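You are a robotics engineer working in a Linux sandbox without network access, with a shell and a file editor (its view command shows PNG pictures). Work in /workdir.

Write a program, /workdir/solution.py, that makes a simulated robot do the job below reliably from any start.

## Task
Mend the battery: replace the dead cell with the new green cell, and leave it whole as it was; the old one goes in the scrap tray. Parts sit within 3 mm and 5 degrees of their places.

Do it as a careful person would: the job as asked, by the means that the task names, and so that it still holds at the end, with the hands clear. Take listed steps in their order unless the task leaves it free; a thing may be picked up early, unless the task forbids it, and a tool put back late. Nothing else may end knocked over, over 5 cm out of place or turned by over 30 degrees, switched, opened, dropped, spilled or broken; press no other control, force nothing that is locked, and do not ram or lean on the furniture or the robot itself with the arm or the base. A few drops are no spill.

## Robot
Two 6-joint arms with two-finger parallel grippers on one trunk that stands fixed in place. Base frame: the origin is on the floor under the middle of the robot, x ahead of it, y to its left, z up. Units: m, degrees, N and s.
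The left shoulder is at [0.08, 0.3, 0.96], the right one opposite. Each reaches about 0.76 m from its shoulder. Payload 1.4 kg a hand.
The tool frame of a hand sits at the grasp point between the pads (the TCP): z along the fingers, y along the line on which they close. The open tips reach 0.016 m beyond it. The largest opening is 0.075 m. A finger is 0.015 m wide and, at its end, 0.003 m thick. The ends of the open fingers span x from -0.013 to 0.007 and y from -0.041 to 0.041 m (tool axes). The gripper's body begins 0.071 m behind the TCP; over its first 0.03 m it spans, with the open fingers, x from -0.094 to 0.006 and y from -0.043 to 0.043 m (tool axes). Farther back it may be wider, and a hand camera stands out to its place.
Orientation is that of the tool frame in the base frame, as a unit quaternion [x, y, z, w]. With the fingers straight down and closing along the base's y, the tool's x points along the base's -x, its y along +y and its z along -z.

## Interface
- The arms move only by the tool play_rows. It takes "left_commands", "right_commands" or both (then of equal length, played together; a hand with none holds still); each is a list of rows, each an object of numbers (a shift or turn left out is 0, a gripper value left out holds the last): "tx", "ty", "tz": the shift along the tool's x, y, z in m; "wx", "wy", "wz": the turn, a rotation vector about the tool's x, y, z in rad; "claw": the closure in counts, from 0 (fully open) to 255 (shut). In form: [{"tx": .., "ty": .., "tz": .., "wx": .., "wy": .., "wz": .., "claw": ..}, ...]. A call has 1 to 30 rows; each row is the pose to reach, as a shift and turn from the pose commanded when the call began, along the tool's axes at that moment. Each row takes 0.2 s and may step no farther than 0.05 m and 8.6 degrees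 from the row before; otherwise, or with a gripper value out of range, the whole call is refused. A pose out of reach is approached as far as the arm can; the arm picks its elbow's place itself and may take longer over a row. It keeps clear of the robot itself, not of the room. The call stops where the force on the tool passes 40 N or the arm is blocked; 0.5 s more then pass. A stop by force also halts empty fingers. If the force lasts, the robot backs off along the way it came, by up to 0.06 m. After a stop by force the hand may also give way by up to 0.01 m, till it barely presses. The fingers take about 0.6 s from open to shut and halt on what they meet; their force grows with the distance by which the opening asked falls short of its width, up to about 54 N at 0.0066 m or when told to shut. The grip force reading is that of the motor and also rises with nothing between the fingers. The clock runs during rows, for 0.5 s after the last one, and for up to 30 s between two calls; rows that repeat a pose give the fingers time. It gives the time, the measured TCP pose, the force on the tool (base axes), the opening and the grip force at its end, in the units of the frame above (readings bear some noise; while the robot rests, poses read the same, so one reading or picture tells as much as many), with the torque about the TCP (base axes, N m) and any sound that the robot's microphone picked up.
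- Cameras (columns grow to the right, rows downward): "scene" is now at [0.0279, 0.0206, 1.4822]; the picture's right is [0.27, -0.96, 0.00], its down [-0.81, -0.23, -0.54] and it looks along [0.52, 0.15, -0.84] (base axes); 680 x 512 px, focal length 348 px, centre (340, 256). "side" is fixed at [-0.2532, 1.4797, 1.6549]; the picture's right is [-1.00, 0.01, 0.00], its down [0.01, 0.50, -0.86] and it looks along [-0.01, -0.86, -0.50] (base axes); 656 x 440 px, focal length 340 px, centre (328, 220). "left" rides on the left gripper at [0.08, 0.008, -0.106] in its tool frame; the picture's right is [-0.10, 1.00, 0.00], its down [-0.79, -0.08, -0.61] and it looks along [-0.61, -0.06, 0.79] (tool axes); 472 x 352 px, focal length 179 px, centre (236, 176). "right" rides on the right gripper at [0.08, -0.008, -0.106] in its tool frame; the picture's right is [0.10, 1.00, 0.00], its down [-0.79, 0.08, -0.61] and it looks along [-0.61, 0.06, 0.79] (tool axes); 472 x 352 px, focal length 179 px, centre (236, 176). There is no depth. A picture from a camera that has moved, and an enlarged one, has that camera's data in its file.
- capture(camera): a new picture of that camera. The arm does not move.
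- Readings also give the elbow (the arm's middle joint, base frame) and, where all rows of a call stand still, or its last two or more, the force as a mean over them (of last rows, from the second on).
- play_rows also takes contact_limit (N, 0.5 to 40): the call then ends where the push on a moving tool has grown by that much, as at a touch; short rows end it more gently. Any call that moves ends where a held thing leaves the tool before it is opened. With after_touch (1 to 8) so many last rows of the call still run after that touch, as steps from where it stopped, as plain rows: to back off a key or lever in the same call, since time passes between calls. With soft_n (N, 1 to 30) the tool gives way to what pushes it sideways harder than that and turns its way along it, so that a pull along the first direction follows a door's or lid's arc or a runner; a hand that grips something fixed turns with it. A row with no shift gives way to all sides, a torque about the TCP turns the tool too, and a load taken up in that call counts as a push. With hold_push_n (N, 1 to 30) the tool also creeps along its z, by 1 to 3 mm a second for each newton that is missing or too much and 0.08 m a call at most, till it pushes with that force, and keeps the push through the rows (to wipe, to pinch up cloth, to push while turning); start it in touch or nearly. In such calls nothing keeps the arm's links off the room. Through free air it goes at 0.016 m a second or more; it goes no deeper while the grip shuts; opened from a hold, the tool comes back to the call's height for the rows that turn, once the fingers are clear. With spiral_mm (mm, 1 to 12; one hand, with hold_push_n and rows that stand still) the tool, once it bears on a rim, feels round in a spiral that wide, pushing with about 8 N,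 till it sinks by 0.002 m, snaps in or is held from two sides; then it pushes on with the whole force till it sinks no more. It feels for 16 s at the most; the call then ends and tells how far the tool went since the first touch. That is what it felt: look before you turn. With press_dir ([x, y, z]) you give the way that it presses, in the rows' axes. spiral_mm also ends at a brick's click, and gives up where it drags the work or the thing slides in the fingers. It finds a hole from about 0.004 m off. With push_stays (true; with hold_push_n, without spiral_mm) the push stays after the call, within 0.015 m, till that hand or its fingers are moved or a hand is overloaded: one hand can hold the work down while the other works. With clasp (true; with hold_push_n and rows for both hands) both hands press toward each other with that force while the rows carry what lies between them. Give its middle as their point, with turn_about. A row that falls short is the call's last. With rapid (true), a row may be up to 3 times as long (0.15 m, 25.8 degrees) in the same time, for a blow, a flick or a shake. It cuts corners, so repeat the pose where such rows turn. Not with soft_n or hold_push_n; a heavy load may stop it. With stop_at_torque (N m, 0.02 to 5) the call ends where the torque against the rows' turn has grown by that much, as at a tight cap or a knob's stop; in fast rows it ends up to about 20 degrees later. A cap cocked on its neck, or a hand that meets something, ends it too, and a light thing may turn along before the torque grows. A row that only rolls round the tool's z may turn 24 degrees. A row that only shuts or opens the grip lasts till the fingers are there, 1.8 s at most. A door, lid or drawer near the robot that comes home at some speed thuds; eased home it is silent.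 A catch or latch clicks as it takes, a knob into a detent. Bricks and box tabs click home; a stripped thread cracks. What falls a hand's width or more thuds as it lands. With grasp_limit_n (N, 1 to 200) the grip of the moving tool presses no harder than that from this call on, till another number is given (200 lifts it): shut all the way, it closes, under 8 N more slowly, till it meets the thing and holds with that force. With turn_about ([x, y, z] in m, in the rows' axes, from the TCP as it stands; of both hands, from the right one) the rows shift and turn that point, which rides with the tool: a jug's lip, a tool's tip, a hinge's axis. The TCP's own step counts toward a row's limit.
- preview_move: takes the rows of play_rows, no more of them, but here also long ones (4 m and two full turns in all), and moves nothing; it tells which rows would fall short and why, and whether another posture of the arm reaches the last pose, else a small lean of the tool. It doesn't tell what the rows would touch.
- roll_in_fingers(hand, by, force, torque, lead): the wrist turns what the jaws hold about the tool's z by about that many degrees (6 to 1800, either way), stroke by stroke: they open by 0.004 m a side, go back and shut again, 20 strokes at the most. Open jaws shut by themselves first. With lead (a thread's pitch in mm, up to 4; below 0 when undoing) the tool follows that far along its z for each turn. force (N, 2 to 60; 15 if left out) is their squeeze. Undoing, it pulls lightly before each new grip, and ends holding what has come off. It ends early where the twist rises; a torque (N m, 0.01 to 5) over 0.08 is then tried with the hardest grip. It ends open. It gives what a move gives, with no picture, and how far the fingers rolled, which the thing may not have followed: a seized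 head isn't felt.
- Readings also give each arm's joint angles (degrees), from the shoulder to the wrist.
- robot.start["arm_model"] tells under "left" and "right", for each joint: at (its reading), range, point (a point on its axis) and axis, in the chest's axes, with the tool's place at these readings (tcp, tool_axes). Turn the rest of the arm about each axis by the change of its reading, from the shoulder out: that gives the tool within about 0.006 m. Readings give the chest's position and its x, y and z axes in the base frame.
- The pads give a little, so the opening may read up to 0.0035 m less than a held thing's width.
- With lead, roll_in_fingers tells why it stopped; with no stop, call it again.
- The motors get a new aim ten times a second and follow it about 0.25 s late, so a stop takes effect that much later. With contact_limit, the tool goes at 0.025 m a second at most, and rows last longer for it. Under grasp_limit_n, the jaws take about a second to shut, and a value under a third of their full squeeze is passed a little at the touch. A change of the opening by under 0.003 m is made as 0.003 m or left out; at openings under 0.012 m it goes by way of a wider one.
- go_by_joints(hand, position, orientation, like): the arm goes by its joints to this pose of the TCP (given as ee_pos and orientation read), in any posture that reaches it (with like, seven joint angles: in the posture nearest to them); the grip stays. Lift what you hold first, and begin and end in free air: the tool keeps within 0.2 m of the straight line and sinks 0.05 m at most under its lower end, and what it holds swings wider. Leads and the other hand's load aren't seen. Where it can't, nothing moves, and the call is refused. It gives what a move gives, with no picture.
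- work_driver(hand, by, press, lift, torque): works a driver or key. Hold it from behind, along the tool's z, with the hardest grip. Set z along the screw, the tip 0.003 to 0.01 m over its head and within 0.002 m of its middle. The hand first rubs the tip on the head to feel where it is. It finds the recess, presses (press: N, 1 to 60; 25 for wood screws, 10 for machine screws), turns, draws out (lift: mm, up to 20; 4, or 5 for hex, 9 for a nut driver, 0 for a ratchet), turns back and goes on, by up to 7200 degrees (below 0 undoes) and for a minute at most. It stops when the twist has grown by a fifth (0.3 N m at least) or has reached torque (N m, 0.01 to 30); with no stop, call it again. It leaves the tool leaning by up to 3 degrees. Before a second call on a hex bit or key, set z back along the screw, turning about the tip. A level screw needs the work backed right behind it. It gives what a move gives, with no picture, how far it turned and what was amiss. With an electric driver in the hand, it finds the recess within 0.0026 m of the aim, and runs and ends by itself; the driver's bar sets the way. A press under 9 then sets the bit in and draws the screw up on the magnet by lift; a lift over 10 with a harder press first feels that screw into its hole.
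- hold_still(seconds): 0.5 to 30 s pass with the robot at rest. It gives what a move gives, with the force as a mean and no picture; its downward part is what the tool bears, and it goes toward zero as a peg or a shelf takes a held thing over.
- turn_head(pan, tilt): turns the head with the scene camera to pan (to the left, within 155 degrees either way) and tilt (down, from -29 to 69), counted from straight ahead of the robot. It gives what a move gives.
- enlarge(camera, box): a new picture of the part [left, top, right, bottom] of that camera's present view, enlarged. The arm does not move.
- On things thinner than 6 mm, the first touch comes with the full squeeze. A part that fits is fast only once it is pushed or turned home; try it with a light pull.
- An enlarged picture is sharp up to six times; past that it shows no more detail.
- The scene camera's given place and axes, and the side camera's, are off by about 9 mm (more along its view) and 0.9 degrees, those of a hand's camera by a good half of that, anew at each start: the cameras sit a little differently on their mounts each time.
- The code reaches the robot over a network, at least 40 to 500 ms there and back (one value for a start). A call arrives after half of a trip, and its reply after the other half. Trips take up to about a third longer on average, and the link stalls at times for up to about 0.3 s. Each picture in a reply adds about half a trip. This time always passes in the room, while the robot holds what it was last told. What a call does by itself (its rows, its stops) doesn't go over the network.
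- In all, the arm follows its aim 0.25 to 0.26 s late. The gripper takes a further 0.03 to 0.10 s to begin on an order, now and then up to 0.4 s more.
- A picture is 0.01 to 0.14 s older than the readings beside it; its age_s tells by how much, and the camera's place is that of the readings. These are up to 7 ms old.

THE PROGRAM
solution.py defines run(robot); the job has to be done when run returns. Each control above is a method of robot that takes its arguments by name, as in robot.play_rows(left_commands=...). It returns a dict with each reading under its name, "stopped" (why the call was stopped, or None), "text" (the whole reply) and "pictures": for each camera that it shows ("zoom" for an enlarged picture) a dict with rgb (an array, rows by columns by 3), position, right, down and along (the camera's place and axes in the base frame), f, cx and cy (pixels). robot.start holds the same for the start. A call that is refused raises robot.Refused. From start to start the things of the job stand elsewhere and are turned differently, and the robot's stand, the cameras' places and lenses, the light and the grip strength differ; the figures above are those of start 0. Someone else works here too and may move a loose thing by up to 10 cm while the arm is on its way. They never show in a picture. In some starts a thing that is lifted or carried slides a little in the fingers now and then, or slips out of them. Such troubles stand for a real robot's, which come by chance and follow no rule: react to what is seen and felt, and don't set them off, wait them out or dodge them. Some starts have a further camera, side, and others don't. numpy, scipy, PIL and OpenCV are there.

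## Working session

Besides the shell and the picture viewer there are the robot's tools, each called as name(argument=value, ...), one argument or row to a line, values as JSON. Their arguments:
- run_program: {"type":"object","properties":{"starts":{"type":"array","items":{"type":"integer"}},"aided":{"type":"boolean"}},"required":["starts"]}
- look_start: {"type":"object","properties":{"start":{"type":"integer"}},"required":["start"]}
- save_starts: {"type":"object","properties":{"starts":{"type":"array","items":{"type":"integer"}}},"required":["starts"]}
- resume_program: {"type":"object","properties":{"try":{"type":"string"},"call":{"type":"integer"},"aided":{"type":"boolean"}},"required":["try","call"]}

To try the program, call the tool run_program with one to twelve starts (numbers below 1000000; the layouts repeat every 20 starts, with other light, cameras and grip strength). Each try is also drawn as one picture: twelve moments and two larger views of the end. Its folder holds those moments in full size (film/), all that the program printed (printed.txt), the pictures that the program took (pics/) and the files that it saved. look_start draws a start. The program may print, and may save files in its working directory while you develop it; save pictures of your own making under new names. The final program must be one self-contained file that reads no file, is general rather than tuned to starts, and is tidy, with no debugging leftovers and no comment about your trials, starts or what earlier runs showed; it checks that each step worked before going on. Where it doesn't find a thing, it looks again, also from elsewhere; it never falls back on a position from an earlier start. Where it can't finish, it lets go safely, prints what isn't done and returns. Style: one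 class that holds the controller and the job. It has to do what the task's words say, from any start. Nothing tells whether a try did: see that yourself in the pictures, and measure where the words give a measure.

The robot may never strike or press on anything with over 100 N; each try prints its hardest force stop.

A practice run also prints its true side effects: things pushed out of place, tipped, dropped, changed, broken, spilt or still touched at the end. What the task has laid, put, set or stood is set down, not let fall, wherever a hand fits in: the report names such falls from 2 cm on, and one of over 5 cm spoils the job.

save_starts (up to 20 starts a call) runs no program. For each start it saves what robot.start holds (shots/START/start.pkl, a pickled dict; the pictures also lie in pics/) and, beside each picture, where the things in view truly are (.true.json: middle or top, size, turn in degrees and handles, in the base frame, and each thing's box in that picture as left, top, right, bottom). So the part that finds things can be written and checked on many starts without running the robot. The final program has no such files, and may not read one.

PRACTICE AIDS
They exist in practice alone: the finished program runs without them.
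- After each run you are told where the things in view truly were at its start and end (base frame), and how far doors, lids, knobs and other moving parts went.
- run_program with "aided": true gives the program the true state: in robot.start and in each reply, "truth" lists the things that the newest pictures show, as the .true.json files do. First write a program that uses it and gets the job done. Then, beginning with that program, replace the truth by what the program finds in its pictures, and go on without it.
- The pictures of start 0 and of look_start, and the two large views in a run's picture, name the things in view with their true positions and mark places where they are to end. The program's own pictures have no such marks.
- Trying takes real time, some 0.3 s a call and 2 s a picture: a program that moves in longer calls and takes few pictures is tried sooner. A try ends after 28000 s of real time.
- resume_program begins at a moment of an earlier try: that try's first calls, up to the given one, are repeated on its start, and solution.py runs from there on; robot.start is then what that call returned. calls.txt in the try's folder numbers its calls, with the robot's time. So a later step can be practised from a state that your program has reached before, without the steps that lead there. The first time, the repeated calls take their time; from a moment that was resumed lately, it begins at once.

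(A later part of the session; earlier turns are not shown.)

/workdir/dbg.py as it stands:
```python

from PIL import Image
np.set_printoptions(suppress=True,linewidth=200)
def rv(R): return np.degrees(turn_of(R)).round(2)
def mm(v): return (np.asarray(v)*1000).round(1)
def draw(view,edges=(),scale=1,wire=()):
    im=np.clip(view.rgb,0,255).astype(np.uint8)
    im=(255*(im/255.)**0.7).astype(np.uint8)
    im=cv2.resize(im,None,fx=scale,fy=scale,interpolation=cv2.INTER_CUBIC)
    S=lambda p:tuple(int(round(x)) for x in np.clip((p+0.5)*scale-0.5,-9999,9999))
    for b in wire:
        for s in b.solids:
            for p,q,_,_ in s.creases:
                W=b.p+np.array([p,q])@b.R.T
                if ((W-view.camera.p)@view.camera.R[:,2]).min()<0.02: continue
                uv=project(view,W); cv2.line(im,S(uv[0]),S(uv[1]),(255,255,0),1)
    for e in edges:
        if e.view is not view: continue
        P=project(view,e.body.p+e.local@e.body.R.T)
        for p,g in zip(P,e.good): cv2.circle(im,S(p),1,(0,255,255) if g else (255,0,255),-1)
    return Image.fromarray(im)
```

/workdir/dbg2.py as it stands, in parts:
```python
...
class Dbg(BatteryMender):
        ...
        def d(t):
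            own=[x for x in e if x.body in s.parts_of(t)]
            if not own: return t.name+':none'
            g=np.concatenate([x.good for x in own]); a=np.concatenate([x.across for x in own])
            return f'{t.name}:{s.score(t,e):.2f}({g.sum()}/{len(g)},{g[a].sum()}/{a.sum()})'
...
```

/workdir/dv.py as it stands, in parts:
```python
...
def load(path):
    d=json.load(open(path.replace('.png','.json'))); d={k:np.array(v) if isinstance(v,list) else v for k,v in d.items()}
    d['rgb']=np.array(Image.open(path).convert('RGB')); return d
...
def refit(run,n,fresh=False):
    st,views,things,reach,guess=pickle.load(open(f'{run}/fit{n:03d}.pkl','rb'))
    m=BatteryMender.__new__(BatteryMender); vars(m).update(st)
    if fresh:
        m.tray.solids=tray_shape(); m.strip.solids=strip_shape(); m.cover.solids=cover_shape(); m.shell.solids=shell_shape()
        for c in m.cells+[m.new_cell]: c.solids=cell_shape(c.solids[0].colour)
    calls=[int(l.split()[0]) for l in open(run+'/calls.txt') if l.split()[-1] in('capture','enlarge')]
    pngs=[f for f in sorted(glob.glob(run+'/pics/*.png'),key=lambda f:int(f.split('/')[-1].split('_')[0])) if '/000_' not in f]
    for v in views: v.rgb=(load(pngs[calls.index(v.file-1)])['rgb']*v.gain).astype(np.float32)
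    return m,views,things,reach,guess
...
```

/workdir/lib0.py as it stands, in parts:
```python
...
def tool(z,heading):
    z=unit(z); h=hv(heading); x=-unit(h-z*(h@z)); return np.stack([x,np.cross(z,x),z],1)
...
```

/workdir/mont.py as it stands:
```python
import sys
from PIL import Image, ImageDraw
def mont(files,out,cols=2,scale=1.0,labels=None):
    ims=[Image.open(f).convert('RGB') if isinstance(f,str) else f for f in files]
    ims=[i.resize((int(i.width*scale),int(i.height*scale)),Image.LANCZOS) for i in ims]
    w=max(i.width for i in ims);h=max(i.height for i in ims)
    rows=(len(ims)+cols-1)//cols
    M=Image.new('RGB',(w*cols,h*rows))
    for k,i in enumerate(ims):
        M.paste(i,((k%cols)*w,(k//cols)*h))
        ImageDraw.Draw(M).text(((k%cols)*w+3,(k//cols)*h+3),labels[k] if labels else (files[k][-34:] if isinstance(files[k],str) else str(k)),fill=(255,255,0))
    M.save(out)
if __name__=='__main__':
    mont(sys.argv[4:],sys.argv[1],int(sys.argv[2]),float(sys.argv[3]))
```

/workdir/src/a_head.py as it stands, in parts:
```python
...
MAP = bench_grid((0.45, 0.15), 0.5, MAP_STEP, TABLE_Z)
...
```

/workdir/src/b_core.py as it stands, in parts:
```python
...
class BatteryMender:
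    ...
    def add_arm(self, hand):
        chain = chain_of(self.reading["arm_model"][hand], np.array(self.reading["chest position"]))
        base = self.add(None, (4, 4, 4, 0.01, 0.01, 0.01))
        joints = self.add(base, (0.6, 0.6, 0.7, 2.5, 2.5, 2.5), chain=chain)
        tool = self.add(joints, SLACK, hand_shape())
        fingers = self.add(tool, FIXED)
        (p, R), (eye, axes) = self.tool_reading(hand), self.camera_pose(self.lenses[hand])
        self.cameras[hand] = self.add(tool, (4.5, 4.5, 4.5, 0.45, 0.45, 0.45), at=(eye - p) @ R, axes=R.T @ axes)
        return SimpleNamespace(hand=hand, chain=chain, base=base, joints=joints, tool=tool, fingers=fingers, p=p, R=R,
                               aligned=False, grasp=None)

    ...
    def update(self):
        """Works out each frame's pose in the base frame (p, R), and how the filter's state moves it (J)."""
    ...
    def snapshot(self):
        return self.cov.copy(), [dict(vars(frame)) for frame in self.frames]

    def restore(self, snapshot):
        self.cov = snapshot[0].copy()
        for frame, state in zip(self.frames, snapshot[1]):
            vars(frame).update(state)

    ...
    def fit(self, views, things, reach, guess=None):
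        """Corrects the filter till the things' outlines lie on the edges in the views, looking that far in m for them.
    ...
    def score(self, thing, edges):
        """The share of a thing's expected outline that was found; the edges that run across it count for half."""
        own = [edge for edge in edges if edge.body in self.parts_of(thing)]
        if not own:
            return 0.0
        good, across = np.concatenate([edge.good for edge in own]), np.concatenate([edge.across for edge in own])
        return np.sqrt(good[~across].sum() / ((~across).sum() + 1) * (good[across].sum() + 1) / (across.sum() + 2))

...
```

View /workdir/v/a.png

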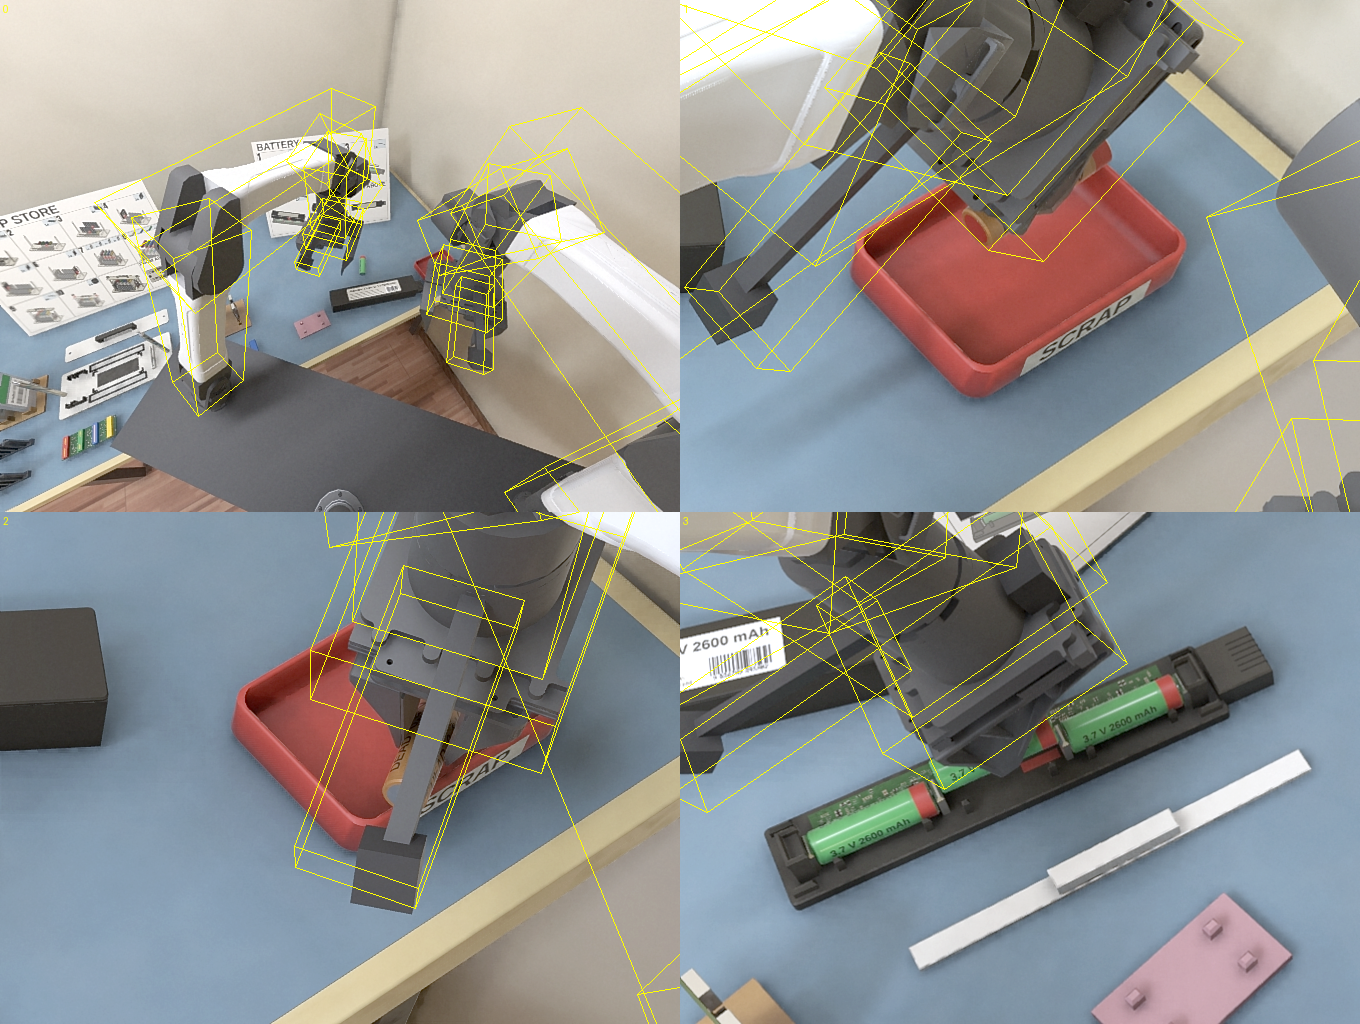

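```bash
cd /workdir && python3 - <<'E'
from dv import *
ims=[]
run='runs/019_start7'
for n in (56,58):
    m,views,things,reach,guess=refit(run,n); v=views[0]; a=m.right
    ims.append(draw(v,wire=[a.tool,a.fingers,m.tray]))
mont(ims,'v/a.png',2,1)
calls=[int(l.split()[0]) for l in open(run+'/calls.txt') if l.split()[-1] in('capture','enlarge')]
pngs=[f for f in sorted(glob.glob(run+'/pics/*.png'),key=lambda f:int(f.split('/')[-1].split('_')[0])) if '/000_' not in f]
for c in (222,223,226,227,229,230):
    f=pngs[calls.index(c)]; d=json.load(open(f.replace('.png','.json'))); print(c,f,{k:d[k] for k in d if k in('position','age_s','along','t')})
E
```

```text
222 runs/019_start7/pics/256_zoom.png {'position': [0.0314, 0.0165, 1.4848], 'along': [0.558, 0.1193, -0.8212], 'age_s': 0.025}
223 runs/019_start7/pics/257_right.png {'position': [0.3832, 0.0571, 0.8353], 'along': [0.6625, -0.599, -0.4498], 'age_s': 0.029}
226 runs/019_start7/pics/260_zoom.png {'position': [0.0314, 0.0165, 1.4848], 'along': [0.558, 0.1193, -0.8212], 'age_s': 0.04}
227 runs/019_start7/pics/261_right.png {'position': [0.4586, -0.0978, 0.846], 'along': [0.751, -0.2014, -0.6289], 'age_s': 0.044}
229 runs/019_start7/pics/264_zoom.png {'position': [0.0314, 0.0165, 1.4848], 'along': [0.558, 0.1193, -0.8212], 'age_s': 0.041}
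230 runs/019_start7/pics/265_zoom.png {'position': [0.0314, 0.0165, 1.4848], 'along': [0.558, 0.1193, -0.8212], 'age_s': 0.036}
```

View /workdir/v/a.png

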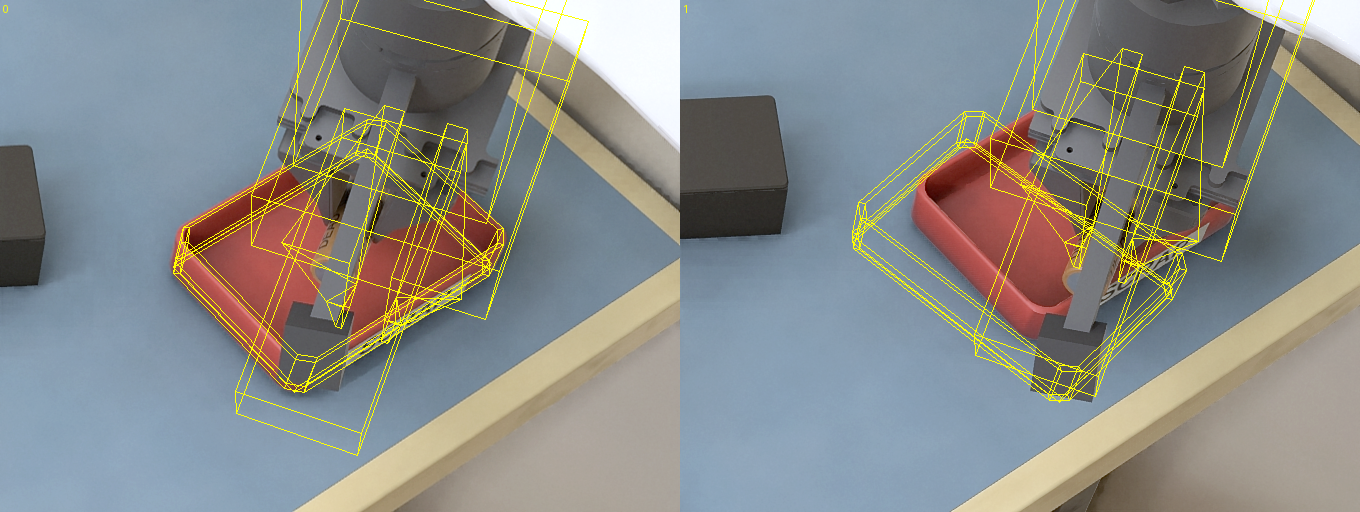

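```bash
cd /workdir && python3 - <<'E'
from dv import *
run='runs/019_start7'
m,views,things,reach,guess=refit(run,56,True); a=m.right; m.bench=np.ones(MAP.shape[:2],bool)
v=views[1]
best=[]
base=m.snapshot()
for j in range(6):
  for d in (-9,-6,-3,3,6,9):
    m.restore(base); a.joints.errors=a.joints.errors+np.radians(d)*np.eye(6)[j]; m.update()
    m.cov[a.joints.slot,a.joints.slot]+=np.eye(6)*np.radians(1.5)**2
    e=m.fit([v],[m.tray,m.cover],0.015)
    best.append((round(m.score(m.tray,e),2),round(m.score(m.cover,e),2),j,d,np.degrees(a.joints.errors).round(1).tolist(),mm(a.tool.p).tolist(),m.snapshot(),e))
best.sort(key=lambda b:-b[0]-b[1])
for b in best[:5]: print(b[:6])
m.restore(best[0][6])
mont([draw(views[0],wire=[a.tool,a.fingers]),draw(v,best[0][7],1.4,wire=[m.tray,m.cover])],'v/a.png',2,1)
E
```

```text
(np.float64(0.86), np.float64(0.87), 2, -9, [0.5, -0.4, -8.4, -2.1, -0.4, 1.0], [589.2, -104.2, 808.6])
(np.float64(0.78), np.float64(0.86), 3, -9, [0.8, -4.2, 0.3, -8.5, 0.5, 0.4], [593.2, -101.3, 805.7])
(np.float64(0.85), np.float64(0.71), 1, -6, [0.2, -4.7, -0.1, -5.3, -1.0, 1.4], [586.0, -106.5, 810.4])
(np.float64(0.86), np.float64(0.0), 2, -6, [0.4, -1.5, -6.3, -2.9, -0.7, 1.6], [588.7, -104.0, 809.4])
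(np.float64(0.21), np.float64(0.0), 3, -6, [0.7, -0.8, -0.4, -9.9, -0.2, 0.8], [593.1, -101.6, 778.2])
```

View /workdir/v/a.png

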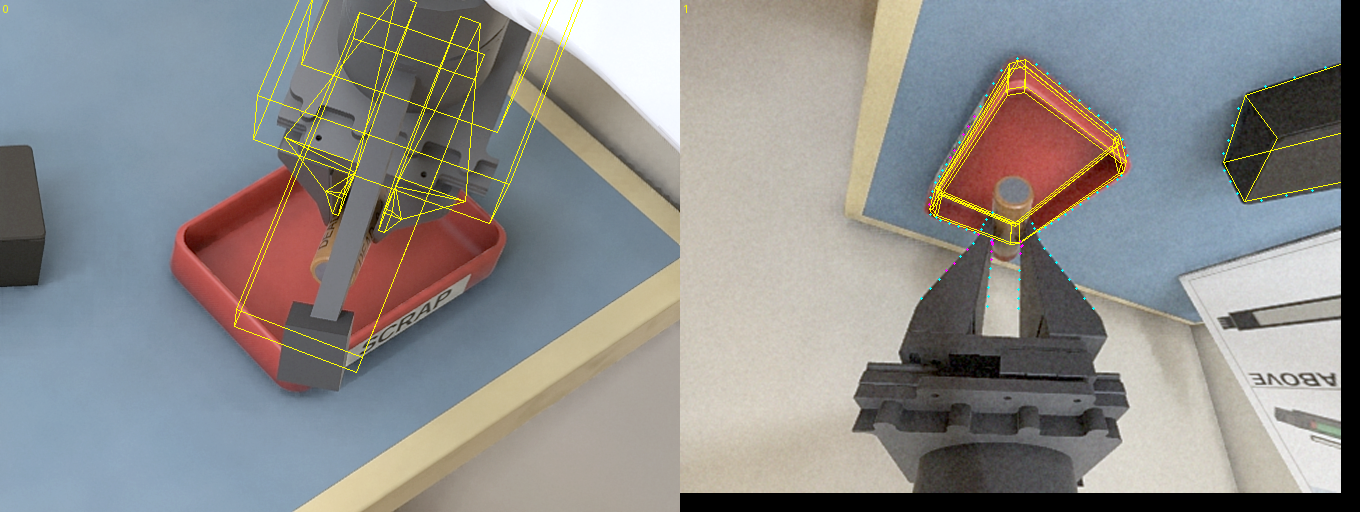

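```bash
cd /workdir && python3 - <<'E'
from dv import *
for run in ('runs/019_start16','runs/019_start7'):
    calls=[int(l.split()[0]) for l in open(run+'/calls.txt') if l.split()[-1] in('capture','enlarge')]
    pngs=[f for f in sorted(glob.glob(run+'/pics/*.png'),key=lambda f:int(f.split('/')[-1].split('_')[0])) if '/000_' not in f]
    out=[]
    for f in sorted(glob.glob(run+'/fit*.pkl')):
        st,views,things,reach,guess=pickle.load(open(f,'rb'))
        for v in views:
            for a in st['arms']:
                if v.camera.parent is a.tool:
                    d=json.load(open(pngs[calls.index(v.file-1)].replace('.png','.json')))
                    off=np.array([0.08,0.008 if a.hand=='left' else -0.008,-0.106])
                    out.append((f[-7:-4],a.hand[0],(np.array(d['position'])-a.p)@a.R*1000,np.degrees(a.joints.angles[2])))
    for h in 'lr':
        o=[x for x in out if x[1]==h]; med=np.median([x[2] for x in o],0)
        print(run,h,med.round(1),[(x[0],round(float(np.linalg.norm(x[2]-med)),1),int(x[3])) for x in o])
E
```

```text
runs/019_start16 l [  79.3    8.6 -106. ] [('003', 1.0, 100), ('004', 0.9, 100), ('010', 0.7, 58), ('011', 1.4, 63), ('012', 0.8, 62), ('013', 1.1, 35), ('016', 0.5, 92), ('017', 0.6, 94), ('018', 1.0, 93), ('019', 1.0, 93), ('020', 0.5, 81), ('022', 0.6, 97), ('023', 0.2, 100), ('024', 0.4, 99), ('025', 0.4, 99), ('026', 0.6, 106), ('028', 0.9, 117), ('029', 0.4, 120), ('030', 0.4, 119), ('031', 0.6, 49), ('032', 0.3, 48), ('033', 0.6, 82), ('034', 0.7, 85), ('035', 0.7, 84), ('036', 0.4, 105), ('037', 0.3, 107), ('038', 0.5, 108), ('039', 0.3, 108), ('040', 0.8, 105), ('041', 0.3, 113), ('042', 0.4, 116), ('043', 0.3, 116), ('044', 0.4, 103), ('045', 0.2, 105), ('046', 0.4, 105), ('047', 0.7, 104), ('048', 0.8, 101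), ('049', 0.4, 80), ('050', 0.6, 84), ('051', 0.4, 85), ('052', 0.4, 103), ('053', 0.7, 104), ('054', 0.8, 102), ('055', 0.5, 101), ('056', 0.2, 104), ('057', 0.2, 105), ('058', 0.2, 100)]
runs/019_start16 r [  81.3   -8.  -105.6] [('014', 0.1, 45), ('015', 0.0, 45), ('021', 0.9, 36)]
runs/019_start7 l [  79.5    7.  -106.1] [('003', 1.2, 83), ('004', 1.2, 83), ('010', 0.3, 78), ('011', 0.8, 82), ('012', 0.3, 82), ('013', 0.4, 104), ('016', 0.5, 102), ('017', 0.4, 105), ('020', 0.6, 103), ('021', 0.5, 105), ('022', 0.2, 104), ('023', 0.2, 104), ('024', 0.6, 36), ('026', 0.3, 103), ('027', 0.2, 106), ('028', 0.3, 105), ('029', 0.3, 105), ('030', 0.3, 120), ('032', 0.4, 104), ('033', 0.7, 107), ('034', 0.4, 107), ('035', 0.4, 107), ('036', 1.6, 37), ('037', 1.6, 37), ('038', 0.4, 85), ('039', 0.7, 85), ('040', 0.9, 87), ('041', 0.9, 87), ('042', 0.5, 86), ('043', 0.9, 43), ('044', 0.9, 43), ('045', 0.5, 89)]
runs/019_start7 r [  79.8   -7.5 -105.5] [('014', 0.6, 103), ('015', 0.6, 103), ('018', 0.6, 100), ('019', 0.6, 100), ('025', 0.5, 96), ('046', 0.3, 41), ('047', 0.3, 41), ('048', 0.3, 46), ('049', 0.3, 46), ('050', 1.0, 46), ('051', 1.0, 46), ('052', 0.3, 52), ('053', 0.6, 50), ('054', 0.2, 53), ('055', 0.3, 53), ('056', 1.0, 21), ('057', 1.0, 21), ('062', 0.8, 44), ('063', 0.8, 44)]
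```

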